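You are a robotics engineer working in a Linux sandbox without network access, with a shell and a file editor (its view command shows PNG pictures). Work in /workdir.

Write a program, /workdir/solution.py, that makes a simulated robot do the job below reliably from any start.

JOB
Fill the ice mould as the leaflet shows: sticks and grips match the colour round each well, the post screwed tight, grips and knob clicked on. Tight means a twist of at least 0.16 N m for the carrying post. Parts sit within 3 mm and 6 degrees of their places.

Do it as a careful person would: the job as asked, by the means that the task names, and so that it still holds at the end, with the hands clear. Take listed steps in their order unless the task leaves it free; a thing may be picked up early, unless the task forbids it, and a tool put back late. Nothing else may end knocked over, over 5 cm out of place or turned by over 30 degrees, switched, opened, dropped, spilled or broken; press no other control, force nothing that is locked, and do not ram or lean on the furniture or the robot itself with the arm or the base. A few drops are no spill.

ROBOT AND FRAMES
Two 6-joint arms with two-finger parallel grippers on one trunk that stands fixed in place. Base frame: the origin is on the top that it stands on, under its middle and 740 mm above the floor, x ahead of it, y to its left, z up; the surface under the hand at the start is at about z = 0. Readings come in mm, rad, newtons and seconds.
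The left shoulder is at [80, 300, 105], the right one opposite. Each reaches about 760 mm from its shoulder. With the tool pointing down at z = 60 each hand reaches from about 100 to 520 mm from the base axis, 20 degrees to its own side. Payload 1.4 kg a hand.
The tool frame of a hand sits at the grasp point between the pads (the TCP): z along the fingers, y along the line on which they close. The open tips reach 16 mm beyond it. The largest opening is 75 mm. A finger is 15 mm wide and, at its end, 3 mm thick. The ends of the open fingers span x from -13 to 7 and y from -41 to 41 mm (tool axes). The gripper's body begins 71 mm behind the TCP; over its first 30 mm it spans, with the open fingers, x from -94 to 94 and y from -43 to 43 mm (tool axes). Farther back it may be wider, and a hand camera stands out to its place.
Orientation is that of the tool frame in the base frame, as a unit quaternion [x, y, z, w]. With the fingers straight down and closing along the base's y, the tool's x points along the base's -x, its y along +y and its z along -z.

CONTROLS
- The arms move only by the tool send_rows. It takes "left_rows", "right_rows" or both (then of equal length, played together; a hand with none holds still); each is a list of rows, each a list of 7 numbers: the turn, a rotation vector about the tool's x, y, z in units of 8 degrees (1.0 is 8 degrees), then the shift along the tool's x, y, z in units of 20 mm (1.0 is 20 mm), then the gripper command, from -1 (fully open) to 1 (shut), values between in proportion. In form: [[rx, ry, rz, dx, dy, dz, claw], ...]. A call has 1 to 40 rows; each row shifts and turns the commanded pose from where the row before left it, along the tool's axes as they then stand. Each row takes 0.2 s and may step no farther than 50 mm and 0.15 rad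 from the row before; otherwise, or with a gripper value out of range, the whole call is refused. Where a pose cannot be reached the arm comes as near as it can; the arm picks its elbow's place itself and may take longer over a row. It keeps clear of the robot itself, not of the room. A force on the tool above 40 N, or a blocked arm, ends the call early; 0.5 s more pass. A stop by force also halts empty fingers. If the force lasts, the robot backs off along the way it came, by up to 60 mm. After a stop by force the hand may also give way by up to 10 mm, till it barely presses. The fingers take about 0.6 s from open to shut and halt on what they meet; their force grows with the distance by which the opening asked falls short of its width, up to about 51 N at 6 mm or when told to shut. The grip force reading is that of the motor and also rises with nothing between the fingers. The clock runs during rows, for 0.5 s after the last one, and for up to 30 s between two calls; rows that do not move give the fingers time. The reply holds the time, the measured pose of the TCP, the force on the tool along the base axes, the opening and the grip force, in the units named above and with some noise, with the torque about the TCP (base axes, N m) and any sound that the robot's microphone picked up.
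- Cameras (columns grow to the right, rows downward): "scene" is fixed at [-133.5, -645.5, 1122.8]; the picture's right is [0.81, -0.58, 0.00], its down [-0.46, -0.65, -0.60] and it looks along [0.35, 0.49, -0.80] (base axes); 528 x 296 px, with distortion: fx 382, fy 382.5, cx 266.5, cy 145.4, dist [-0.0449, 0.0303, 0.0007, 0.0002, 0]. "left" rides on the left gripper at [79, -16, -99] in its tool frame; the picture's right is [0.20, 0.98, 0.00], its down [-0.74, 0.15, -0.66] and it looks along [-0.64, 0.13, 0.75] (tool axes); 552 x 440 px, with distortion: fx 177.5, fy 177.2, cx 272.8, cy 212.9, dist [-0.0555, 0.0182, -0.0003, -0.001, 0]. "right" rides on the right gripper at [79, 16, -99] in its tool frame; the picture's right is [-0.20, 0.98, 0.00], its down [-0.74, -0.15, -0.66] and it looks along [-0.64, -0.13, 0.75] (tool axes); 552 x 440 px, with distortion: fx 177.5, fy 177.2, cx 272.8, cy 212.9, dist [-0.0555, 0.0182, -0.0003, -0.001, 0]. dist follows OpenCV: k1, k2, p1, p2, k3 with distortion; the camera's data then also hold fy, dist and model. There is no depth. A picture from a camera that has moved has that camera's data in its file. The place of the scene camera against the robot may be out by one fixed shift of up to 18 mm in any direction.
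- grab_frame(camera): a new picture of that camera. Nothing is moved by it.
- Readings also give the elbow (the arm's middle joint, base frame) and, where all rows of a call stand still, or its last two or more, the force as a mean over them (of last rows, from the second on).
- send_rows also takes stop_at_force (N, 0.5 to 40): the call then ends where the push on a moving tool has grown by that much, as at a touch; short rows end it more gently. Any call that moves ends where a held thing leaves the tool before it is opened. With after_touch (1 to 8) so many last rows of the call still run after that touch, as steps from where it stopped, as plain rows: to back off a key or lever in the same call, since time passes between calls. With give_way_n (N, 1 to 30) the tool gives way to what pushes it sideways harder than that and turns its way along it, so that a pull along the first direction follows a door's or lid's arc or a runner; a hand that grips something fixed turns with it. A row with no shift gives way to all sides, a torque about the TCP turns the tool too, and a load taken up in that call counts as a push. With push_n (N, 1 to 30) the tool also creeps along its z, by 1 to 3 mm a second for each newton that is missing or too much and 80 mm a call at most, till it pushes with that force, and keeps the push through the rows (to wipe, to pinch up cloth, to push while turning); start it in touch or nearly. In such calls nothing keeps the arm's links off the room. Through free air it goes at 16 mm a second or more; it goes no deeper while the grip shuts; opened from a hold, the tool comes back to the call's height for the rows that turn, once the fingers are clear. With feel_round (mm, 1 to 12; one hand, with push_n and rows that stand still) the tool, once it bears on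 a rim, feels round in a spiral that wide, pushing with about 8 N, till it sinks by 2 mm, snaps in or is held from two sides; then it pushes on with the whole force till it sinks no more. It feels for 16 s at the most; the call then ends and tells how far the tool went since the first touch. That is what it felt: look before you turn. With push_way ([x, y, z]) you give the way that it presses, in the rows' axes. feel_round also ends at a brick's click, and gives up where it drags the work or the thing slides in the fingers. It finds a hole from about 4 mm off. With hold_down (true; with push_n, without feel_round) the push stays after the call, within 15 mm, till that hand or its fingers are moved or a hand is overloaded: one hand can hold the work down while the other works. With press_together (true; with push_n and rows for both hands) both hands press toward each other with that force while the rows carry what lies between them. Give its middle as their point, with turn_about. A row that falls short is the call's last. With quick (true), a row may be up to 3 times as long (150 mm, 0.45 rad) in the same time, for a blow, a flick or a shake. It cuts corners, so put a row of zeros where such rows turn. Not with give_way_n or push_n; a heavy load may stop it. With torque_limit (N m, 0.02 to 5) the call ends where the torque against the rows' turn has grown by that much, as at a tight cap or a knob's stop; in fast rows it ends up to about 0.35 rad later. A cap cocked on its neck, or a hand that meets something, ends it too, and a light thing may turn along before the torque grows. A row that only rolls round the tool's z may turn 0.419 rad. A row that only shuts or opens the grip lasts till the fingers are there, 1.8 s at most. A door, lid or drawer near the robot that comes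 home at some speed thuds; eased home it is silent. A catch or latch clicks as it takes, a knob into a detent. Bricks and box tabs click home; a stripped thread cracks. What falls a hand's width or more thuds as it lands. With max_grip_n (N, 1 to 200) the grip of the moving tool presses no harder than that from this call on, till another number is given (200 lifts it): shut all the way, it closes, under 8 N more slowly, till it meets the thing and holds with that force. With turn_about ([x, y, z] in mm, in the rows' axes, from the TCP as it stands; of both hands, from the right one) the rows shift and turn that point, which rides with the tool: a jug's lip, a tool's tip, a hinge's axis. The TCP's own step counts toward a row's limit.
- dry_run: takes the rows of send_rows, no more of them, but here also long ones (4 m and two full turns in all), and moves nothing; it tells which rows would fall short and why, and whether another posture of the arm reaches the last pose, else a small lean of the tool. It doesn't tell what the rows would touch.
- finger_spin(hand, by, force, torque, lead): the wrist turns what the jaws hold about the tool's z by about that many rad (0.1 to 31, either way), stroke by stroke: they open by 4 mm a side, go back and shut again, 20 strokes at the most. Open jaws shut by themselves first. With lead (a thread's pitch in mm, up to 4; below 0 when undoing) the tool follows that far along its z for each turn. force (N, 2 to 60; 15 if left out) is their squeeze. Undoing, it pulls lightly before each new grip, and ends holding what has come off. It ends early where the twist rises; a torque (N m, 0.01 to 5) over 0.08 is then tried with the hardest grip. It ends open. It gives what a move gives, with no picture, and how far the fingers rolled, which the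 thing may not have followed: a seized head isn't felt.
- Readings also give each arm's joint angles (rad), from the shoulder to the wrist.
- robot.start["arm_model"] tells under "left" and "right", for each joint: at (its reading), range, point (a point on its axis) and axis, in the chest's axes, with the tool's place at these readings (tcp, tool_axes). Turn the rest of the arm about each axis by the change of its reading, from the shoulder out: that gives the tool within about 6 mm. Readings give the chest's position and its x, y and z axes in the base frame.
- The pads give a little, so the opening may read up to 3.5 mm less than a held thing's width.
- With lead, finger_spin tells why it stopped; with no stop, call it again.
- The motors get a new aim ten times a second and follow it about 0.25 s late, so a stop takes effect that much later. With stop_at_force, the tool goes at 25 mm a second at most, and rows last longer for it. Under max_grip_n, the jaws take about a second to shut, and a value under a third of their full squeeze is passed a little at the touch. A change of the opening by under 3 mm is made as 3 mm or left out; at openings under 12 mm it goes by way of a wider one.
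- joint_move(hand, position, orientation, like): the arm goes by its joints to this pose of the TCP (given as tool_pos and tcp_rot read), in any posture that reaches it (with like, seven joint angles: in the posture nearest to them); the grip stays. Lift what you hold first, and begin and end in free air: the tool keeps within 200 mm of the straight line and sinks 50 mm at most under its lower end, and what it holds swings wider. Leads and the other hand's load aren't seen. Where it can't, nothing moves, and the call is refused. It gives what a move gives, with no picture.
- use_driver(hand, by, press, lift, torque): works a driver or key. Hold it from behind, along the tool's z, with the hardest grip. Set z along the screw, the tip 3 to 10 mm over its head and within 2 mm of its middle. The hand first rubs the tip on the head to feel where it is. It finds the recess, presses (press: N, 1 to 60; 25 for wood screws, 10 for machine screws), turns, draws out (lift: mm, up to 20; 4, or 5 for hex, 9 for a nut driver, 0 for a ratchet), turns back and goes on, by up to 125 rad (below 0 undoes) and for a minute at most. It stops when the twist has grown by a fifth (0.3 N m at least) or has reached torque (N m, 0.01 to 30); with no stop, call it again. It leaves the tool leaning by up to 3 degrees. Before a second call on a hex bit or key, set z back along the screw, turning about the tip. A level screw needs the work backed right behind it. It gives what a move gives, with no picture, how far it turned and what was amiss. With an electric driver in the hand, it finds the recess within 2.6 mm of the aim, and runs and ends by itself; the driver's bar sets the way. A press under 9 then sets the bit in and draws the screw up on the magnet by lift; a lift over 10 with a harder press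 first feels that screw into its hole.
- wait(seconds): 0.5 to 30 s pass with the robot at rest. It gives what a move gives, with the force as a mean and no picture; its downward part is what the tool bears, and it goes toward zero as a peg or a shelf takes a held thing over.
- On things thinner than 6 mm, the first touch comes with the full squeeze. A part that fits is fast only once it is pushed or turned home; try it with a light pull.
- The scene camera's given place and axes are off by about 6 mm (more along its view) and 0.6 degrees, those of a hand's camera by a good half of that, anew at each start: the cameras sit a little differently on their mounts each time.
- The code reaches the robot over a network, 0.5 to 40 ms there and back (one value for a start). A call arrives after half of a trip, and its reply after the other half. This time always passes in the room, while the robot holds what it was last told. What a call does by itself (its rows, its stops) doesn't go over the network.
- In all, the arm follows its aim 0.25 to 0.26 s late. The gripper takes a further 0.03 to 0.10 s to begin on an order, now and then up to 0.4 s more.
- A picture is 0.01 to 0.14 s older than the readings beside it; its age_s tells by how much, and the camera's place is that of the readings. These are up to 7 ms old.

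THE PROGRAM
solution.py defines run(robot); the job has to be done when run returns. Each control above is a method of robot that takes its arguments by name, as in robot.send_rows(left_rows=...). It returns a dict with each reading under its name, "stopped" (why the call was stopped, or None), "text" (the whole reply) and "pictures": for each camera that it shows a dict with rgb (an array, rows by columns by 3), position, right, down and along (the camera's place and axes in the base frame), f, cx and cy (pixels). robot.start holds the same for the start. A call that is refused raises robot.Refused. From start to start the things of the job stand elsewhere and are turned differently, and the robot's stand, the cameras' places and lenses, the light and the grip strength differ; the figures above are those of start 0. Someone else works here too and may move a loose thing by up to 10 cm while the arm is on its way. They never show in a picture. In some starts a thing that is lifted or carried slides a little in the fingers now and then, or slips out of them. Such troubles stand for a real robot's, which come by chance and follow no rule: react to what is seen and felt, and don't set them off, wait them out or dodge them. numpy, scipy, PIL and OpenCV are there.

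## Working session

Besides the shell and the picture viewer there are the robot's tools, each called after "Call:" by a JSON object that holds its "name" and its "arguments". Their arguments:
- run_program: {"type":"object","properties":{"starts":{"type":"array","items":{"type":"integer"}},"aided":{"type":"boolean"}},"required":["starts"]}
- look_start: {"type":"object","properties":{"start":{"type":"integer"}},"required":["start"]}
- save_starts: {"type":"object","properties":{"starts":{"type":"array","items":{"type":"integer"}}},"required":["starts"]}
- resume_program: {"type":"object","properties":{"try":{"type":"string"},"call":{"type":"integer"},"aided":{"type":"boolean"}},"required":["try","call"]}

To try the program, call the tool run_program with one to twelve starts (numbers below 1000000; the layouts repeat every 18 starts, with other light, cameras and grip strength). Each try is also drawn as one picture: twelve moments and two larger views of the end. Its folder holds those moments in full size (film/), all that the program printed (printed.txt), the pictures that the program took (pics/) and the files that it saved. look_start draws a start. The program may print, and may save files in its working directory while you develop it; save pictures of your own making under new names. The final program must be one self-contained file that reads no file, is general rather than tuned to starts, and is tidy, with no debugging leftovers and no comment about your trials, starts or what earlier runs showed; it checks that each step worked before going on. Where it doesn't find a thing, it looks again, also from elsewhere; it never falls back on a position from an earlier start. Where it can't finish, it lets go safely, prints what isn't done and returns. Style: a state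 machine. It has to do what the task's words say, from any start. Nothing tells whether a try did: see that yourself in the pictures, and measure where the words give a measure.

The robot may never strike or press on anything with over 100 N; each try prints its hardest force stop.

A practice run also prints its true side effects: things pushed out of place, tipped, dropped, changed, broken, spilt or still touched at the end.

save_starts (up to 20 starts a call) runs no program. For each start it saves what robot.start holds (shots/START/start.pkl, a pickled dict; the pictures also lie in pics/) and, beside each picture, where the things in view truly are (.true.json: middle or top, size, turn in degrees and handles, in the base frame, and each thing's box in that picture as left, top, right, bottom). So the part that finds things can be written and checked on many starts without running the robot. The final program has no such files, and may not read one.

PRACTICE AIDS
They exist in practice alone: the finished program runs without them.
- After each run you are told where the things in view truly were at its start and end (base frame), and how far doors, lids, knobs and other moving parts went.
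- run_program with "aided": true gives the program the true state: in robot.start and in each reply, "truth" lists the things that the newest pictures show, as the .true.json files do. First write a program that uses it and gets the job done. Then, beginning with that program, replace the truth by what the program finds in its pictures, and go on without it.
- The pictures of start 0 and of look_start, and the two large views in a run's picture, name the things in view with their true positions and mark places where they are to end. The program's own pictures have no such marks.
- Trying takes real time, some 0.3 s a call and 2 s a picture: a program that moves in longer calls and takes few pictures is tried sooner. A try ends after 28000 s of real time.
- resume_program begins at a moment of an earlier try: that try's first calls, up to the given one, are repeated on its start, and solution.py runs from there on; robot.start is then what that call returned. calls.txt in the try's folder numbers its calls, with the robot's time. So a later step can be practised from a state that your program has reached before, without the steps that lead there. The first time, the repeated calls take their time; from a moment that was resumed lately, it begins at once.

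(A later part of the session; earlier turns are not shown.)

```bash
cd /workdir && ls runs/043_start153 runs/043_start153/film; ls runs/043_start153/pics | wc -l; cat runs/043_start153/printed.txt; cat src/g_table.py
```

```text
runs/043_start153:
calls.txt
film
film.png
pics
printed.txt
solution.py

runs/043_start153/film:
00_0s.png
01_38s.png
02_65s.png
03_105s.png
04_136s.png
05_206s.png
06_261s.png
07_361s.png
08_447s.png
09_619s.png
10_725s.png
11_842s.png
430
The mould is filled.
# ---------------------------------------------------------------- what is where

Site = namedtuple("Site", "kind well")   # the well is None for the block's middle
POST = Site("post", None)
SITES = [POST, *(Site(kind, k) for kind in ("tube", "stick", "grip") for k in range(6)), Site("knob", None)]
TRAY_SIDE = {"post": "right", "tube": "left", "stick": "left", "grip": "right", "knob": "right"}
PARKED = {side: Pose([210, 470 * s, 220], attitude(0.85 * s, 0.3)) for side, s in SIDE.items()}


def in_block(site, height):
    """A point on a site's axis, in the block's frame."""
    return height * UP + (0 if site.well is None else WELL_CIRCLE * level(site.well * np.pi / 3))


class Table:
    """What is known of the things on the table."""

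    def __init__(self):
        self.block, self.votes, self.begun = None, np.zeros((6, 3)), False
        self.loose, self.vacated, self.seen, self.filled = [], [], [], []

    def colour(self, site):
        return COLOURS[self.votes[site.well].argmax()] if site.kind in ("stick", "grip") else None

    def seated(self, site):
        """The part that belongs on a site, in the block's frame."""
        return Part(site.kind, self.colour(site), in_block(site, HANDLING[site.kind].seat))

    def solids(self, without=None):
        return [*(part for part in self.loose if part is not without),
                *(self.seated(site).moved(self.block.frame()) for site in self.filled)]

    def perched(self, site):
        """The loose parts that stand right on a site."""
        return [part for part in self.loose if norm((part.foot - self.block.frame()(in_block(site, 0)))[:2]) < 10]

    def next_sites(self):
        """The empty sites of the first step that isn't finished."""
        empty = [site for site in SITES if site not in self.filled]
        return [site for site in empty if site.kind == empty[0].kind]

    def missing(self, load=None):
        """How many parts of each kind and colour are needed but not found."""
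        needed = Counter((site.kind, self.colour(site)) for site in SITES if site not in self.filled)
        return needed - Counter((part.kind, part.colour) for part in [*self.loose, load] if part)

    def bounds(self):
        """Two corners of the area that the block and the parts take up."""
        spread = np.array([self.block.centre + BLOCK_RADIUS * level(heading) for heading in (0.0, np.pi / 2, -np.pi / 2)]
                          + [foot + [15, 0, 0] for foot in self.seen])
        return spread.min(0), spread.max(0)

    def obstacles(self, arm, without=None, site=None):
        """All that an arm has to keep clear of; with a site, apart from what lies right under the fingers there."""
        other = -SIDE[arm.side]
        unseen = max([TRAY_TOP + SHAPES[kind][-1][2] for kind, _ in self.missing(arm.load)], default=0)
        cylinders = [[*arm.foot[:2], 60, 115], [*arm.foot[:2], 38, 180], [60, 300 * other, 70, 500], [210, 470 * other, 140, 500],
                     [0, 0, 60, 600], wall(np.zeros(2), np.pi, 600)]   # the robot itself and its camera's pole
        if self.block is None:
            return Obstacles([*cylinders, wall(np.zeros(2), 0.0, unseen)])
        centre, (low, high) = self.block.centre, self.bounds()
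        cylinders += [wall(high + 25, 0.0, 60), wall(high + 60, 0.0, 600)]
        cylinders += [wall(high + 70, np.pi / 2, 100), wall(low - 70, -np.pi / 2, 100)]
        cylinders += [wall(centre + 125 * level(heading), heading, unseen) for heading in np.pi / 2 * np.arange(1, 4)]
        top = BLOCK_TOP + (unseen if self.begun else 0) - (12 if site else 0)
        cylinders += [[*centre[:2], BLOCK_RADIUS + 1, top], [*centre[:2], 5, BLOCK_TOP + 15]]
        for part in self.solids(without):
            if not site or norm((part.foot - self.block.frame()(in_block(site, 0)))[:2]) > 5:
                cylinders += part.cylinders()
        return Obstacles(cylinders)

    def find_block(self, view):
        """The block's frame from a search of the whole picture, with the wells numbered as before; or None."""
        seated = [self.seated(site) for site in self.filled]
        frame = find_block(view, seated, self.block.turn if self.block else 0.0)
        if frame is None:
            return None
        votes = ring_colours(view, frame, [part.moved(frame) for part in seated])
        steps = max((0, 1, -1), key=lambda k: (np.roll(votes, -k, 0) * self.votes).sum())
        return frame @ Pose(np.zeros(3), rot_z(steps * np.pi / 3))

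    def refit(self, view, part, aside=4.0, reaches=(7, 5, 3, 2), start=0.0):
        sunk = -1 if part.lies() else COLLAR.get(part.kind, -1)
        return Fit(view, part.shifted(start), standing(aside, 1.0), self.solids(part), sunk, reaches)

    def seek(self, view, part):
        """The part's fit at its known place, or else a good one close by."""
        fit = self.refit(view, part)
        if fit.agreed < 0.5 and fit.shown > 0.4:
            starts = np.vstack([10 * k * level(np.arange(6 * k) * np.pi / (3 * k)) for k in (1, 2)])
            near = max((self.refit(view, part, start=start) for start in starts), key=lambda fit: fit.agreed * (fit.shown > 0.5))
            fit = near if near.shown > 0.5 and near.agreed > 0.68 else fit
        return fit

    def review(self, view, parts):
        """Corrects the places of parts that the picture shows well; forgets those that are gone, and gives them."""
        gone = []
        for part in (part for part in parts if steep(view, part.foot)):
            fit = self.seek(view, part)
            if fit.shown > 0.7 and fit.agreed < 0.3:
                gone.append(part)
            elif fit.shown > 0.7 and fit.agreed > 0.68 and norm(fit.part.foot - part.foot) > 6:
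                part.foot = fit.part.foot
        self.loose = [part for part in self.loose if part not in gone]
        return gone

    def places(self, step):
        """A grid over the table, and over the bare block once a part may have got there."""
        x, y = np.meshgrid(np.arange(70, 600, step), np.arange(-640, 560, step), indexing="ij")
        places = np.stack([x, y, np.full_like(x, TRAY_TOP)], -1).reshape(-1, 3)
        on_block = norm((places - self.block.centre)[:, :2]) < BLOCK_RADIUS + 5
        places[on_block, 2] = BLOCK_TOP
        return places if self.begun and not self.filled else places[~on_block]

    def search(self, views, kinds):
        for (kind, colour), count in sorted(self.missing().items(), key=lambda item: item[0][1] is None):
            if kind in kinds:
                found = search_parts(views, kind, colour, count, self.solids(), self.places(3.0))
                self.loose += found
                self.seen += [part.foot for part in found]

    def search_fallen(self, views):
        places, (low, high) = self.places(4.0), self.bounds()
        places = places[(places[:, 0] < high[0] + 25) & (places[:, 1] > low[1] - 70) & (places[:, 1] < high[1] + 70)]
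        return max((search_fallen(views, kind, colour, self.solids(), places) for kind, colour in self.missing()),
                   key=lambda found: found[0])

    def take(self, part):
        self.loose.remove(part)
        self.begun = True
        if part.kind not in COLLAR and not part.lies() and part.foot[2] < BLOCK_TOP:
            self.vacated.append(part.foot)

    def free_spots(self):
        """Flat places: on the trays where something has stood, or on the block while that is bare."""
        if not self.filled:
            return list(self.block.frame()(25 * level(np.pi / 6 + np.arange(6) * np.pi / 3)))
        return [spot for spot in self.vacated if all(norm((spot - part.foot)[:2]) > part.radius + 28 for part in self.loose)]


# ---------------------------------------------------------------- choosing the next move

# A part is taken by an arm with the tool at a pose, and brought to a site, stood on a spot, or laid down as shown.
Move = namedtuple("Move", "merit side part grasp site spot laid", defaults=(None,) * 6)
NO_MOVE = Move(-np.inf)
GOOD_MOVE, FAIR_MOVE = 11.0, 0.0
LEANS = np.arange(-0.32, 0.85, 0.07)


def placing_stance(table, arm, load, site, spot, part=None):
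    """The best stance for bringing a load to a site or spot; the part is that load while it still stands on the table."""
    obstacles = table.obstacles(arm, without=part, site=site)
    if site is None:
        return best_stance(arm, load, spot, HOVER, obstacles)
    handling, clicking = HANDLING[site.kind], site.kind in CLICKING
    lowest = handling.seat - 2 if clicking else handling.steps[-1][0]
    return best_stance(arm, load, table.block.frame()(in_block(site, lowest)), max(handling.entry + 20 - lowest, HOVER),
                       obstacles, clicking)


def best_move(table, arm, parts, site, spot, liked_lean):
    """The best way for one arm to bring one of the parts to a site or spot; nearer parts are tried first."""
    best, placing = NO_MOVE, {}
    for part in sorted(parts, key=lambda part: norm(part.foot - arm.foot)):
        obstacles = table.obstacles(arm, without=part)
        for lean in sorted(LEANS, key=lambda lean: abs(lean - liked_lean)):
            load, cost = held(part, lean), 8 * abs(lean - liked_lean)
            if best.merit > BEST_STANCE - 2 - cost:
                break
            if lean not in placing:
                placing[lean] = placing_stance(table, arm, load, site, spot, part)[0]
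            if placing[lean] - cost > best.merit:
                merit, heading = best_stance(arm, load, part.foot, HOVER, obstacles)
                if min(merit, placing[lean]) - cost > best.merit:
                    best = Move(min(merit, placing[lean]) - cost, arm.side, part, upright(load, part.foot, heading), site, spot)
        if best.merit >= min(GOOD_MOVE, max(placing.values()) - 3):
            break
    return best


def lying_stances(table, arms, part, lying, most_lean):
    """The ways of having a part in the hand as it lies or would lie: each as its merit, the arm and the load."""
    for arm in arms.values():
        obstacles = table.obstacles(arm, without=part)
        for share, lean, way in product((1.0, 0.72, 0.55), np.arange(0.7, most_lean, 0.1), (1, -1)):
            load = held(part, way * lean, share)
            merit = stance_merit(arm, toppled(load, lying).shifted(7 * UP), HANDLING[part.kind].opening, HOVER, obstacles)
            if merit > -np.inf:
                yield merit, arm, load


def righting_move(table, arms, part, lying):
    """The best way to take a part, lying so, with such a lean that a turn of the hand stands it on a free spot."""
    best = NO_MOVE
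    for (merit, arm, load), spot in product(lying_stances(table, arms, part, lying, 1.55), table.free_spots()):
        if merit > best.merit:
            merit = min(merit, placing_stance(table, arm, load, None, spot, part)[0])
            best = Move(merit, arm.side, part, toppled(load, lying), None, spot) if merit > best.merit else best
    return best


def fallen_move(table, arms, part):
    """Stands a lying part up; or first lays it on a free spot so that this can be done."""
    best, takings = righting_move(table, arms, part, part), list(lying_stances(table, arms, part, part, 2.45))
    obstacles = {side: table.obstacles(arm, without=part) for side, arm in arms.items()}
    for spot, heading in product(table.free_spots(), np.arange(12) * np.pi / 6):
        laid = part.laid(spot, heading)
        if best.merit > FAIR_MOVE or obstacles["left"].clearance(laid.surface() + 10 * UP) < 7:
            continue
        move = NO_MOVE
        for merit, arm, load in takings:
            pose, opening = toppled(load, laid).shifted(7 * UP), HANDLING[part.kind].opening
            merit = min(merit, stance_merit(arm, pose, opening, HOVER, obstacles[arm.side], to_beat=move.merit))
            move = Move(merit, arm.side, part, toppled(load, part), laid=laid) if merit > move.merit else move
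        if move.merit > best.merit and righting_move(table, arms, part, laid).merit > FAIR_MOVE + 2:
            best = move
    if best.side is None:
        raise Trouble("no arm can stand the fallen %s up" % part)
    return best


def next_move(table, arms, liked_lean):
    """Fills the farthest empty site first; where no arm reaches both part and site, one hands it on to the other."""
    sites = table.next_sites()
    near = arms[TRAY_SIDE[sites[0].kind]]
    far = arms[OTHER[near.side]]
    site = max(sites, key=lambda site: (len(table.perched(site)), norm(table.block.frame()(in_block(site, 0)) - near.foot)))
    parts = table.perched(site) or [part for part in table.loose if (part.kind, part.colour) == (site.kind, table.colour(site))]
    if all(part.lies() for part in parts):
        return fallen_move(table, arms, parts[0])
    parts = [part for part in parts if not part.lies()]
    best = best_move(table, near, parts, site, None, liked_lean)
    if best.merit < GOOD_MOVE - 4:
        best = max(best, best_move(table, far, parts, site, None, liked_lean), key=lambda move: move.merit)
    if best.merit >= FAIR_MOVE:
        return best
    for giver, taker in ((near, near), (near, far), (far, near)):
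        for spot in sorted(table.free_spots(), key=lambda spot: max(norm(spot - giver.foot), norm(spot - taker.foot)))[:3]:
            if best_move(table, taker, [Part(site.kind, table.colour(site), spot)], site, None, liked_lean).merit > FAIR_MOVE + 2:
                relay = best_move(table, giver, parts, None, spot, liked_lean)
                if relay.merit > FAIR_MOVE:
                    return relay
    if best.side is None:
        raise Trouble("no arm can bring the %s to its place" % table.seated(site))
    return best
```

```bash
cd /workdir && cat src/b_vision.py src/c_parts.py
```

```text
# ---------------------------------------------------------------- pictures

BLOCK_RADIUS, BLOCK_TOP, WELL_CIRCLE, RING_RADIUS, TRAY_TOP = 100.0, 30.0, 63.7, 25.1, 4.0


class View:
    """A picture, its lens, and the best known pose of its camera."""

    def __init__(self, picture):
        rgb = picture["rgb"].astype(np.float32)
        cast = rgb[385:435, 235:285].mean((0, 1)) * [0.975, 1.0, 1.01]   # the gripper's grey body
        self.rgb = (rgb * cast.mean() / cast).astype(np.float32)
        self.focal = np.array([picture["f"], picture.get("fy", picture["f"])])
        self.centre = np.array([picture["cx"], picture["cy"]])
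        self.dist = np.array(picture.get("dist", np.zeros(5)), float)
        u, _, v = np.linalg.svd(np.array([picture["right"], picture["down"], picture["along"]], float).T)
        self.pose = Pose(picture["position"], u @ v)
        self.free = np.ones(self.rgb.shape[:2], np.float32)
        self.free[:4] = self.free[-4:] = self.free[:, :4] = self.free[:, -4:] = 0

    def pixels(self, points, pose=None):
        pose = pose or self.pose
        local = (np.asarray(points, float) - pose.p) @ pose.R
        depth = np.maximum(local[..., 2], 1e-3)
        x, y = np.clip(local[..., 0] / depth, -9, 9), np.clip(local[..., 1] / depth, -9, 9)
        k1, k2, p1, p2, k3 = self.dist
        r2 = np.minimum(x * x + y * y, 5.0)
        gain = 1 + r2 * (k1 + r2 * (k2 + r2 * k3))
        return np.stack([x * gain + 2 * p1 * x * y + p2 * (r2 + 2 * x * x),
                         y * gain + p1 * (r2 + 2 * y * y) + 2 * p2 * x * y], -1) * self.focal + self.centre

    def sample(self, image, pixels):
        flat = pixels.reshape(-1, 2).astype(np.float32)
        count = len(flat)
        flat = np.vstack([flat, np.zeros((1024 - count % 1024, 2), np.float32)]).reshape(-1, 1024, 2)
        values = cv2.remap(image, flat, None, cv2.INTER_LINEAR, borderMode=cv2.BORDER_REPLICATE)
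        return values.reshape(-1, *image.shape[2:])[:count].reshape(pixels.shape[:-1] + image.shape[2:])

    def sees(self, pixels):
        return self.sample(self.free, pixels) > 0.99

    def shows(self, points, pixels, solids, margin):
        """Which points are neither behind the hand nor behind one of the solids."""
        shown = self.sees(pixels)
        for solid in solids:
            shown &= ~solid.blocks(self.pose.p, points, margin)
        return shown

    def across(self, points, tangents, outward, pose=None):
        """Pixels of points on a curve, and the curve's outward normals in the picture."""
        at = self.pixels(points, pose)
        along = self.pixels(points + 0.1 * tangents, pose) - at
        normals = unit(np.stack([along[..., 1], -along[..., 0]], -1))
        sign = ((self.pixels(points + 0.1 * outward, pose) - at) * normals).sum(-1)
        return at, normals * np.where(sign < 0, -1.0, 1.0)[..., None]

    def profiles(self, image, at, normals, reach):
        """Offsets along the normals, and the image's step (inside less outside) at each of them."""
        offsets = np.arange(-reach - 1, reach + 1.01, 0.25)
        values = self.sample(image, at[:, None] + offsets[:, None] * normals[:, None])
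        return offsets[4:-4], values[:, :-8] - values[:, 8:]

    def saturation(self):
        return 1 - (self.rgb.min(2) + 12) / (self.rgb.max(2) + 12)


def peaks(offsets, strength, preference=1.0):
    """Place (finer than a pixel) and height of the best peak in each row."""
    best = (strength * preference).argmax(1)
    rows = np.arange(len(best))
    for _ in range(4):
        near = np.clip(best[:, None] + [0, -1, 1], 0, len(offsets) - 1)
        best = near[rows, strength[rows[:, None], near].argmax(1)]
    height = strength[rows, best]
    window = np.pad(strength, ((0, 0), (5, 5)))[rows[:, None], best[:, None] + np.arange(11)]
    weight = np.maximum(window - 0.6 * height[:, None], 0)
    place = offsets[best] + 0.25 * (weight @ np.arange(-5, 6)) / (weight.sum(1) + 1e-9)
    return place, np.where((best > 0) & (best < len(offsets) - 1), height, 0.0)


def robust_step(slopes, errors, weights, prior_root, prior_errors, scale):
    """One outlier-proof least-squares step with a Gaussian prior; also gives the information matrix."""
    step = np.zeros(slopes.shape[1])
    for _ in range(6):
        w = weights / (1 + ((errors - slopes @ step) / scale) ** 2) ** 2
        information = slopes.T @ (slopes * w[:, None]) + prior_root.T @ prior_root
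        step = np.linalg.solve(information, slopes.T @ (w * errors) + prior_root.T @ prior_root @ prior_errors)
    return step, information


class Block:
    def __init__(self, x, y, turn):
        self.centre, self.turn = np.array([x, y, BLOCK_TOP]), turn

    @staticmethod
    def at(frame):
        return Block(*frame.p[:2], np.arctan2(frame.R[1, 0], frame.R[0, 0]))

    def well(self, k):
        return self.centre + WELL_CIRCLE * level(self.turn + np.asarray(k) * np.pi / 3)

    def frame(self):
        return Pose(self.centre, rot_z(self.turn))


def search_block(view, pose):
    """How well six coloured rings stand out at their best place in the picture, and that place."""
    cell, origin = 2.0, np.array([60.0, -380.0])
    x, y = np.meshgrid(origin[0] + cell * np.arange(260), origin[1] + cell * np.arange(360), indexing="ij")
    at = view.pixels(np.stack([x, y, np.full_like(x, BLOCK_TOP)], -1), pose)
    seen = view.sees(at)
    coloured = np.clip((view.sample(view.saturation(), at) - 0.22) / 0.13, 0, 1)
    radius = cell * np.hypot(*np.mgrid[-18:19, -18:19])

    def share(image, inner, outer):
        kernel = ((radius > inner) & (radius < outer)).astype(np.float32)
        return cv2.filter2D(image.astype(np.float32), -1, kernel / kernel.sum())

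    ring = share(coloured * seen, 18.5, 25) - share(np.where(seen, coloured, 1), 27, 34)
    ring = cv2.blur(cv2.dilate(np.maximum(ring, 0), np.ones((3, 3))), (3, 3))
    padded, best = np.pad(ring, 40), (-1.0, None)
    for turn in np.radians(np.arange(0, 60, 2.0)):
        shifts = np.round(Block(0, 0, turn).well(np.arange(6))[:, :2] / cell).astype(int) + 40
        score = sum(padded[i:i + 260, j:j + 360] for i, j in shifts) / 6
        if score.max() > best[0]:
            best = (score.max(), Block(*(origin + cell * np.array(np.unravel_index(score.argmax(), score.shape))), turn))
    return best


def chroma_against(view, grey, solids):
    """How colourful each pixel is, compared with the surface at some grey points."""
    at = view.pixels(grey)
    samples = np.vstack([view.sample(view.rgb, at)[view.shows(grey, at, solids, 2.0)] + 1, np.ones(3)])
    rgb = view.rgb / np.median(samples / samples.mean(1, keepdims=True), 0).astype(np.float32)
    return rgb.max(2) - rgb.min(2)


def fit_rings(view, block, solids=(), shift=6.0, tilt=0.02, reaches=(7, 4, 2.5, 2)):
    """The block's frame as the picture shows it, from the rings' outer edges; None if they don't fit."""
    outward = np.tile(level(np.arange(60) * np.pi / 30), (6, 1))
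    points = np.repeat(block.well(np.arange(6)), 60, 0) + RING_RADIUS * outward
    tangents = np.cross(UP, outward)
    chroma = chroma_against(view, points + 4 * outward, solids)
    prior = np.diag([1 / shift, 1 / shift, 1 / shift, 1 / tilt, 1 / tilt, 1 / max(tilt, shift / 150), 1 / 0.15])
    total, pose = np.zeros(7), view.pose
    for reach in reaches:
        at, normals = view.across(points, tangents, outward, pose)
        open_ = view.shows(points, at, solids, 2.0)
        if open_.sum() < 30:
            return None
        at, normals, used = at[open_], normals[open_], points[open_]
        errors, height = peaks(*view.profiles(chroma, at, normals, reach))
        errors -= total[6]
        found = height > 10
        moves = [pose.shifted(0.01 * e) for e in np.eye(3)] + [pose.turned(1e-4 * e, block.centre) for e in np.eye(3)]
        slopes = np.stack([((view.pixels(used, moved) - at) * normals).sum(1) / size
                           for moved, size in zip(moves, [0.01] * 3 + [1e-4] * 3)] + [np.ones(len(at))], 1)
        step, _ = robust_step(slopes, errors, found / 0.3 ** 2, prior, -total, max(reach / 2.5, 0.7))
        total += step
        pose = view.pose.turned(total[3:6], block.centre).shifted(total[:3])
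    agree = found & (abs(errors - slopes @ step) < 0.6)
    if agree.sum() < 30 or agree.mean() < 0.55:
        return None
    return view.pose @ pose.inverse() @ block.frame()


def find_block(view, solids, turn):
    """The block's frame, wherever it is in the picture and though the camera's tilt is badly known; or None.

    Of the six like frames it is that nearest to the given turn; the solids stand in it."""
    across, given = np.cross(UP, unit(view.pose.R[:, 2] * [1, 1, 0])), view.pose
    poses = [given.turned(tilt * across, given.p).shifted(-160 * tilt * UP) for tilt in (0, 0.05, -0.05, 0.1, -0.1)]
    (_, block), view.pose = max(((search_block(view, pose), pose) for pose in poses), key=lambda found: found[0][0])
    block.turn = turn + wrap(block.turn - turn, np.pi / 3)
    frame = fit_rings(view, block, [part.moved(block.frame()) for part in solids], 15, 0.06, (10, 7, 4, 2.5, 2, 2))
    frame, view.pose = frame and given @ view.pose.inverse() @ frame, given
    return frame


# ---------------------------------------------------------------- parts

# Each shape is a stack of cylinders (radius, from, to), measured from its foot.
SHAPES = {
    "post": [(9.7, 0, 79), (13.6, 79, 100), (5.0, 100, 114)],
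    "tube": [(14.3, 0, 2.5), (17.0, 2.5, 50)],
    "stick": [(8.8, 0, 2.5), (10.7, 2.5, 59.3), (10.0, 59.3, 60.3)],
    "grip": [(20.7, 0, 29), (19.3, 29, 30.5), (8.0, 30.5, 48), (6.9, 48, 49)],
    "knob": [(14.2, 0, 1), (15.2, 1, 18.5), (19.4, 18.5, 20), (21.0, 20, 28.5), (18.4, 28.5, 31)],
}
TOP_EDGES = {"post": ("plain", 13.3, 100), "tube": ("ridge", 15.25, 50), "stick": ("plain", 10.0, 60.3)}
COLLAR = {"post": 18, "stick": 12}
WEIGHTS = {"post": 1.5}
COLOURS = ("purple", "orange", "green")

# grasp: height of the pads above the part's foot; opening: of the jaws, to go round it.
# Then heights of its foot above the block: where it meets what it goes on, and at home; and the steps by which
# it is lowered, each as the height aimed at and the height that it has to get below.
Handling = namedtuple("Handling", "grasp opening entry seat steps")
HANDLING = {
    "post": Handling(88, 44, 14, 0, ((6.5, 10.5), (1, 9))),
    "tube": Handling(36, 48, 0, -19, ((-8, -4), (-20, -14))),
    "stick": Handling(53, 36, 31, -15, ((22.5, 26.5), (-4, 4))),
    "grip": Handling(45, 32, 43, 20, ((24, 27.9),)),
    "knob": Handling(22, 56, 114, 100, ((106.5, 110.5), (100, 107))),
}
HIDDEN = {"tube": 21, "stick": 48}   # so much of a seated part is out of sight
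CLICKING = ("grip", "knob")
HOVER = 40.0


class Part:
    def __init__(self, kind, colour, foot, axis=UP):
        self.kind, self.colour, self.foot, self.axis = kind, colour, np.array(foot, float), unit(np.array(axis, float))
        self.shape = SHAPES[kind]
        self.height, self.radius = self.shape[-1][2], max(step[0] for step in self.shape)

    def __str__(self):
        return " ".join(filter(None, [self.colour, self.kind]))

    def moved(self, pose):
        return Part(self.kind, self.colour, pose(self.foot), pose.R @ self.axis)

    def shifted(self, by):
        return Part(self.kind, self.colour, self.foot + by, self.axis)

    def laid(self, spot, heading):
        """The part as it rests on its side, with its middle over a spot."""
        radius, low, _ = max(self.shape)
        slope = (radius - self.shape[0][0]) / low if low > self.height / 2 else 0.0
        foot = spot + (radius - slope * low) * UP - self.height / 2 * level(heading)
        return Part(self.kind, self.colour, foot, level(heading) + slope * UP)

    def middle(self):
        return self.foot + self.axis * self.height / 2

    def lies(self):
        return self.axis[2] < 0.7

    def width(self, height):
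        """What the pads feel at this height over the foot."""
        return 2 * max((radius for radius, low, high in self.shape if low - 4 < height < high + 6), default=-FULL_GAP)

    def surface(self):
        return np.vstack([self.circle(radius, height, 0, 8)[0] for radius, low, high in self.shape
                          for height in np.linspace(low, high, int((high - low) / 20) + 2)])

    def cylinders(self):
        """Upright cylinders (x, y, radius, top) that contain the part."""
        if self.lies():
            return [[x, y, radius + 1, z + radius] for radius, low, high in self.shape
                    for x, y, z in self.foot + np.arange(low, high + 4, 8)[:, None] * self.axis]
        return [[*self.foot[:2], radius, self.foot[2] + high] for radius, _, high in self.shape
                if not any(wider > radius and higher > high for wider, _, higher in self.shape)]

    def blocks(self, eye, points, margin, beyond=1.0):
        """Whether the line of sight to each point (or so many times as far) passes through the part."""
        start, rays = eye - self.foot, points - eye
        z, dz = start @ self.axis, rays @ self.axis
        dz = np.where(abs(dz) < 1e-6, 1e-6, dz)
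        start, rays = start - z * self.axis, rays - dz[:, None] * self.axis
        a, b = (rays * rays).sum(1) + 1e-9, rays @ start
        hit = np.zeros(len(points), bool)
        for radius, low, high in self.shape:
            root = b * b - a * (start @ start - (radius + margin) ** 2)
            half = np.sqrt(np.maximum(root, 0))
            t0, t1 = (low - margin - z) / dz, (high + margin - z) / dz
            enter = np.maximum(np.maximum((-b - half) / a, np.minimum(t0, t1)), 0)
            leave = np.minimum(np.minimum((half - b) / a, np.maximum(t0, t1)), beyond)
            hit |= (root > 0) & (enter < leave)
        return hit

    def outline(self, eye, spacing=2.0):
        """Points on the part's silhouette, the directions along it, and those out of it."""
        toward = eye - self.foot
        toward = toward - (toward @ self.axis) * self.axis
        pieces = []
        for radius, low, high in self.shape:
            pieces += [self.circle(radius, low, -1, spacing), self.circle(radius, high, 1, spacing)]
            if norm(toward) > 1.05 * radius:
                heights = np.arange(low + spacing, high - spacing / 2, spacing)[:, None]
                for graze in np.arccos(radius / norm(toward)) * np.array([1, -1]):
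                    radial = rot(graze * self.axis) @ unit(toward)
                    pieces.append(np.broadcast_arrays(self.foot + heights * self.axis + radius * radial, self.axis, radial))
        edge = np.concatenate(pieces, 1)
        return edge[:, ~self.blocks(eye, edge[0] + 0.05 * edge[2], 0.0, beyond=9.0)]

    def circle(self, radius, height, facing, spacing):
        u = unit(np.cross(self.axis, [0.8, 0.5, 0.3]))
        angles = np.arange(0, 2 * np.pi, spacing / radius)[:, None]
        radial = np.cos(angles) * u + np.sin(angles) * np.cross(self.axis, u)
        points = self.foot + height * self.axis + radius * radial
        return np.array([points, np.cross(self.axis, radial), radial + facing * self.axis])

    def edges(self, eye, sunk):
        """The edges to be looked for, each with the way in which it shows; the lowest so many mm are out of sight."""
        outline = self.outline(eye)
        heights = (outline[0] - self.foot) @ self.axis
        if self.kind not in TOP_EDGES:
            return [("colour", outline[:, heights > sunk])]
        style, radius, height = TOP_EDGES[self.kind]
        top = self.circle(radius, height, 0, 1.5)
        return [("plain" if self.kind == "post" else "colour", outline[:, (heights > sunk) & (abs(heights - height) > 0.1)]),
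                (style, top[:, ~self.blocks(eye, top[0] + 0.1 * self.axis, 0.0)])]


# The colour of each part: direction in RGB, range of brightness, and the angle at which a colour is no longer like it.
NEUTRAL = (0.577, 0.577, 0.577)
LOOKS = {
    ("stick", "green"): ((0.56, 0.76, 0.33), 50, 170, 0.22), ("grip", "green"): ((0.44, 0.80, 0.41), 110, 300, 0.22),
    ("stick", "orange"): ((0.89, 0.44, 0.13), 140, 290, 0.25), ("grip", "orange"): ((0.85, 0.48, 0.20), 180, 350, 0.18),
    ("stick", "purple"): ((0.81, 0.35, 0.46), 55, 180, 0.25), ("grip", "purple"): ((0.64, 0.38, 0.67), 110, 340, 0.22),
    ("tube", None): (NEUTRAL, 250, 400, 0.13), ("knob", None): (NEUTRAL, 170, 450, 0.09),
    ("post", None): (NEUTRAL, 130, 450, 0.11),
}


def likeness(rgb, kind, colour):
    """From 0 to 1, how much each pixel has the part's hue."""
    direction, low, _, limit = LOOKS[kind, colour]
    brightness = norm(rgb) + 1e-3
    angle = np.arccos(np.minimum(rgb @ unit(np.array(direction)) / brightness, 1))
    return (np.clip(1 - angle / limit, 0, 0.8) / 0.8 * (brightness > 0.6 * low)).astype(np.float32)


def edge_strength(view, part, style, at, normals, reach):
    """How much each place along the normals looks like the part's edge; 1 is just enough."""
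    offsets, change = view.profiles(view.rgb, at, normals, reach)
    if style == "plain":
        return offsets, norm(change) / 10
    if style == "ridge":
        blue = cv2.GaussianBlur(np.ascontiguousarray(view.rgb[..., 2]), (0, 0), 0.7)
        inner, middle, outer = (view.sample(blue, at[:, None] + (offsets[:, None] + d) * normals[:, None]) for d in (-3, 0, 3))
        return offsets, np.sqrt(np.maximum(middle - inner, 0) * np.maximum(middle - outer, 0)) / 4
    direction, low, high, _ = LOOKS[part.kind, part.colour]
    direction = unit(np.array(direction, np.float32))
    unlike = norm(view.rgb - np.clip(view.rgb @ direction, low, high)[..., None] * direction)
    toward = np.maximum(-view.profiles(unlike, at, normals, reach)[1], 0)
    return offsets, toward / 4 if part.kind == "tube" else np.sqrt(toward * norm(change)) / 12


class Fit:
    """A part moved onto its edges in a picture.

    The columns of spread are the likely moves: shifts of the part's middle and turns about it.
    shown is the share of its edges that is in view, agreed the share of those that fits,
    and ends_agreed the same for the edges that the third move shifts."""

    def __init__(self, view, part, spread, others=(), sunk=-1.0, reaches=(5, 3, 2)):
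        self.part, self.shown, self.agreed, self.ends_agreed, self.covariance = part, 0.0, 0.0, 0.0, spread @ spread.T
        middle, total = part.middle(), np.zeros(spread.shape[1] + 1)

        def motion(x):
            move = spread @ x[:-1]
            return STILL.turned(move[3:], middle).shifted(move[:3])

        for reach in reaches:
            now, rows, count = motion(total), [], 0
            for style, (points, tangents, outward) in part.moved(now).edges(view.pose.p, sunk):
                at, normals = view.across(points, tangents, outward)
                shown = view.shows(points, at, others, 2.0)
                count += len(shown)
                if not shown.any():
                    continue
                points, at, normals = now.inverse()(points[shown]), at[shown], normals[shown]
                offsets, strength = edge_strength(view, part, style, at, normals, reach)
                errors, height = peaks(offsets, strength, np.exp(-(offsets / reach) ** 2 / 2))
                slopes = [((view.pixels(motion(total + 1e-3 * e)(points)) - at) * normals).sum(1) / 1e-3
                          for e in np.eye(len(total))[:-1]]
                swell = 0.0 if style == "ridge" else 0.25
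                rows += list(np.column_stack([errors - swell * total[-1], height > 1, *slopes, np.full(len(at), swell)]))
            if len(rows) < 15:
                return
            rows = np.array(rows)
            errors, found, slopes = rows[:, 0], rows[:, 1], rows[:, 2:]
            step, information = robust_step(slopes, errors, found / 0.8 ** 2, np.eye(len(total)), -total, max(reach / 2, 1.0))
            total += step
        self.part, self.shown = part.moved(motion(total)), len(rows) / count
        fitting = found * (abs(errors - slopes @ step) < 0.9)
        self.agreed, self.ends_agreed = np.mean(fitting), np.average(fitting, weights=abs(slopes[:, 2]))
        self.covariance = spread @ np.linalg.inv(information)[:-1, :-1] @ spread.T


LYING = np.diag([5, 5, 5, 0.1, 0.1, 0.1])


def standing(aside, up):
    return np.diag([aside, aside, up, 0, 0, 0])[:, :3]


def held_at(load):
    """How far from the foot of a held part (tool frame) the pads are."""
    return (PAD - load.foot) @ load.axis


def fills(load, gap, slide=0.0):
    """Whether a held part, slid so far along its axis, is as wide as the gap between the fingers."""
    return abs(load.width(held_at(load) - slide) - gap) < 5


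def slides(load, gap):
    """How far a held part may have slid along its axis."""
    back = np.arange(3.5, max(held_at(load) - HANDLING[load.kind].grasp, 0) + 4, 3.5)
    return [slide for slide in (0, *back, *np.arange(-3.5, -33, -3.5)) if fills(load, gap, slide)]


def fit_load(view, tool, load, solids, settle, knocked):
    """The held part (tool frame): as it was, unless the picture shows clearly that it has slid or swivelled.

    With settle, a good fit close by is taken as well; a part that has been knocked is readily believed to have swivelled."""
    part, jaws, pad = load.moved(tool), tool.R[:, 1], tool(PAD)

    def fit(slide, angle, spread):
        """The spread is that across the pads, toward one of them, along the axis, and of the turns about the first two."""
        start = part.shifted(slide * part.axis).moved(STILL.turned(angle * jaws, pad))
        across = np.cross(jaws, start.axis)
        moves = [[*way, 0, 0, 0] for way in (across, jaws, start.axis)]
        moves += [[*np.cross(way, start.middle() - pad), *way] for way in (across, jaws)]
        return Fit(view, start, np.transpose(moves) * spread, solids)

    def in_hand(fit):
        return fit.part.moved(tool.inverse())

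    if not fills(load, view.gap):   # it has slipped on to a thinner end, and may hang askew
        fits = [fit(slide, angle, [1.5, 0.6, 1.5, 0.02, 0.05]) for slide in slides(load, view.gap) for angle in (0, 0.06, -0.06)]
        return in_hand(max(fits, key=lambda fit: (fit.agreed + fit.ends_agreed) * fills(in_hand(fit), view.gap)))
    spread = [1.2, 0.4, 1.2, 0, 0.025 * (load.kind == "stick")] if settle else [0.6, 0.4, 1.2, 0, 0]
    fits = [fit(slide, 0, spread) for slide in slides(load, view.gap)]
    stay, best = fits[0], max(fits, key=lambda fit: fit.ends_agreed * (fit.shown > 0.33))
    if best.shown > 0.33 and best.ends_agreed > max(0.5, stay.ends_agreed + 0.25):
        return in_hand(best)
    if settle:
        return in_hand(stay) if stay.agreed > 0.62 else load
    best = max((fit(0, angle, [0.3, 0.4, 1.0, 0, 0.05]) for angle in (0, 0.06, -0.06)), key=lambda fit: fit.agreed)
    needed = max(0.75, stay.agreed + (-0.02 if knocked else 0.2))
    return in_hand(best) if best.shown > 0.48 and best.agreed > needed and norm(best.part.foot - part.foot) > 1.2 else load


def ring_colours(view, frame, solids):
    """For each well, how much of its ring in the picture has each of the colours."""
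    hues = np.array([LOOKS["grip", colour][0] for colour in COLOURS])
    hues, votes = unit(hues - hues.mean(1, keepdims=True)), np.zeros((6, 3))
    for k in range(6):
        points = frame(WELL_CIRCLE * level(k * np.pi / 3) + 21.5 * level(np.arange(24) * np.pi / 12))
        at = view.pixels(points)
        rgb = view.sample(view.rgb, at)[view.shows(points, at, solids, 2.0)]
        votes[k] = (unit(rgb - rgb.mean(1, keepdims=True)) @ hues.T > 0.8).sum(0) / len(points)
    return votes


def standout(view, kind, colour, feet):
    """How well a part standing on each of the feet would stand out in the picture, and how far that counts."""
    radius, low, high = {"post": (13.6, 100, 100), "stick": (10.7, 14, 56), "knob": (21, 27, 31)}.get(kind, max(SHAPES[kind]))
    u = unit((view.pose.p - feet) * [1, 1, 0])[:, None]
    v = np.cross(UP, u)
    heights = np.linspace(low, high, 4)

    def mean(image, places):
        a, b, z = np.array(places).T[:, :, None]
        at = view.pixels(feet[:, None] + a * u + b * v + z * UP)
        seen = view.sees(at)
        return (view.sample(image, at) * seen).sum(1) / (seen.sum(1) + 1e-6), seen.mean(1)

    r, out, like = 0.65 * radius, radius + 5, likeness(view.rgb, kind, colour)
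    inside, seen = mean(like, [(0, b, z) for b in (-r, r) for z in heights] + [(r, 0, low), (-r, 0, high), (0, 0, high)])
    behind = [(-out, 0, high), (-0.7 * out, 0.7 * out, high), (-0.7 * out, -0.7 * out, high)]
    outside, _ = mean(like, [(0, b, z) for b in (-out, out) for z in heights] + behind + [(out, 0, -2)] * 2)
    score = inside - outside
    if kind == "post":
        shade = np.log(view.rgb.mean(2) + 10)
        shaft, beside = ([(0, b, z) for b in (-w, w) for z in (20, 35, 50, 65)] for w in (6, 16))
        score = 0.6 * score + np.clip(mean(shade, beside)[0] - mean(shade, shaft)[0], -0.3, 0.3)
    return score, (seen > 0.3) * seen ** 2


def steep(view, feet):
    """Whether the camera looks down on these places steeply enough to tell things apart."""
    toward = view.pose.p - feet
    return (toward[..., 2] > 0.62 * norm(toward)) & view.sees(view.pixels(feet + 25 * UP))


def search_parts(views, kind, colour, count, known, feet):
    """Up to so many parts of one kind that stand on any of these places, apart from the known ones."""
    total, weight = np.zeros(len(feet)), np.zeros(len(feet))
    for view in views:
        near = np.flatnonzero(steep(view, feet))
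        score, counts = standout(view, kind, colour, feet[near])
        total[near] += score * counts
        weight[near] += counts
    score, found = total / (weight + 0.6), []
    for part in known:
        score[norm((feet - part.foot)[:, :2]) < part.radius + 8] = 0
    for _ in range(count + 14):
        best = score.argmax()
        if len(found) == count or score[best] < 0.12:
            break
        fits = [Fit(view, Part(kind, colour, feet[best]), standing(4, 1.5), [*known, *found], COLLAR.get(kind, -1), (7, 5, 3, 2))
                for view in views if steep(view, feet[best])]
        weights = np.array([fit.shown ** 3 / norm(fit.covariance.diagonal()) ** 0.25 for fit in fits]) + 1e-9
        agreed = weights @ [fit.agreed for fit in fits] / weights.sum() if fits else 0.0
        good = agreed > (0.55 if colour else 0.66) and max(fit.shown for fit in fits) > 0.6
        score[norm(feet - feet[best]) < (32 if good else 14)] = 0
        if good:
            weights *= [fit.agreed ** 4 for fit in fits]
            found.append(Part(kind, colour, weights @ [fit.part.foot for fit in fits] / weights.sum()))
    return found


def fallen_guesses(view, kind, colour, known, places):
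    """The few ways of lying on one of these places in which a part would stand out best in the picture."""
    model, like = Part(kind, colour, np.zeros(3)), likeness(view.rgb, kind, colour)
    middles = places + 0.85 * model.radius * UP
    at = view.pixels(middles)
    middles = middles[steep(view, middles) & view.shows(middles, at, known, 3.0) & (view.sample(like, at) > 0.2)]
    axes, heights = level(np.arange(36) * np.pi / 18), np.linspace(0.1, 0.9, 7) * model.height
    radii = np.array([next(radius for radius, _, high in model.shape if height < high) for height in heights])[:, None]
    score, guesses = np.zeros((len(middles), len(axes))), []
    for k, axis in enumerate(axes):
        centres = middles[:, None] + (heights - model.height / 2)[:, None] * axis
        aside = unit(np.cross(axis, view.pose.p - middles))[:, None]
        for way in (aside, -aside):
            inside, outside = view.pixels(centres + way * radii / 2), view.pixels(centres + way * (radii + 5))
            contrast = np.minimum(norm(view.sample(view.rgb, inside) - view.sample(view.rgb, outside)) / 40, 1)
            score[:, k] += (contrast * view.sample(like, inside) * view.sees(outside)).mean(1)
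    while len(guesses) < 16 and score.max(initial=0) > 0.4:
        m, k = np.unravel_index(score.argmax(), score.shape)
        score[np.ix_(norm(middles - middles[m]) < 10, axes @ axes[k] > 0.9)] = 0
        guesses.append(Part(kind, colour, middles[m] - axes[k] * model.height / 2, axes[k]))
    return guesses


def search_fallen(views, kind, colour, known, places):
    """How well a part on its side fits the pictures at its best place, and the part there."""
    return max((fit_fallen(views[k:] + views[:k], guess, known) for k, view in enumerate(views)
                for guess in fallen_guesses(view, kind, colour, known, places)), key=lambda found: found[0], default=(0.0, None))


def fit_fallen(views, part, known):
    """How well a lying part fits the pictures, in which it is fitted one after the other, and where it then is."""
    views, spread, fits = [view for view in views if steep(view, part.middle())], LYING, []
    for view in 2 * views:
        fits.append(Fit(view, part, spread, known, -1, (7, 5, 3, 2)))
        part, spread = fits[-1].part, np.linalg.cholesky(fits[-1].covariance + 0.03 * LYING ** 2)
    fits = fits[len(views):]
    return sum(fit.agreed * fit.shown for fit in fits) / (sum(fit.shown for fit in fits) + 0.3) * part.lies(), part
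```

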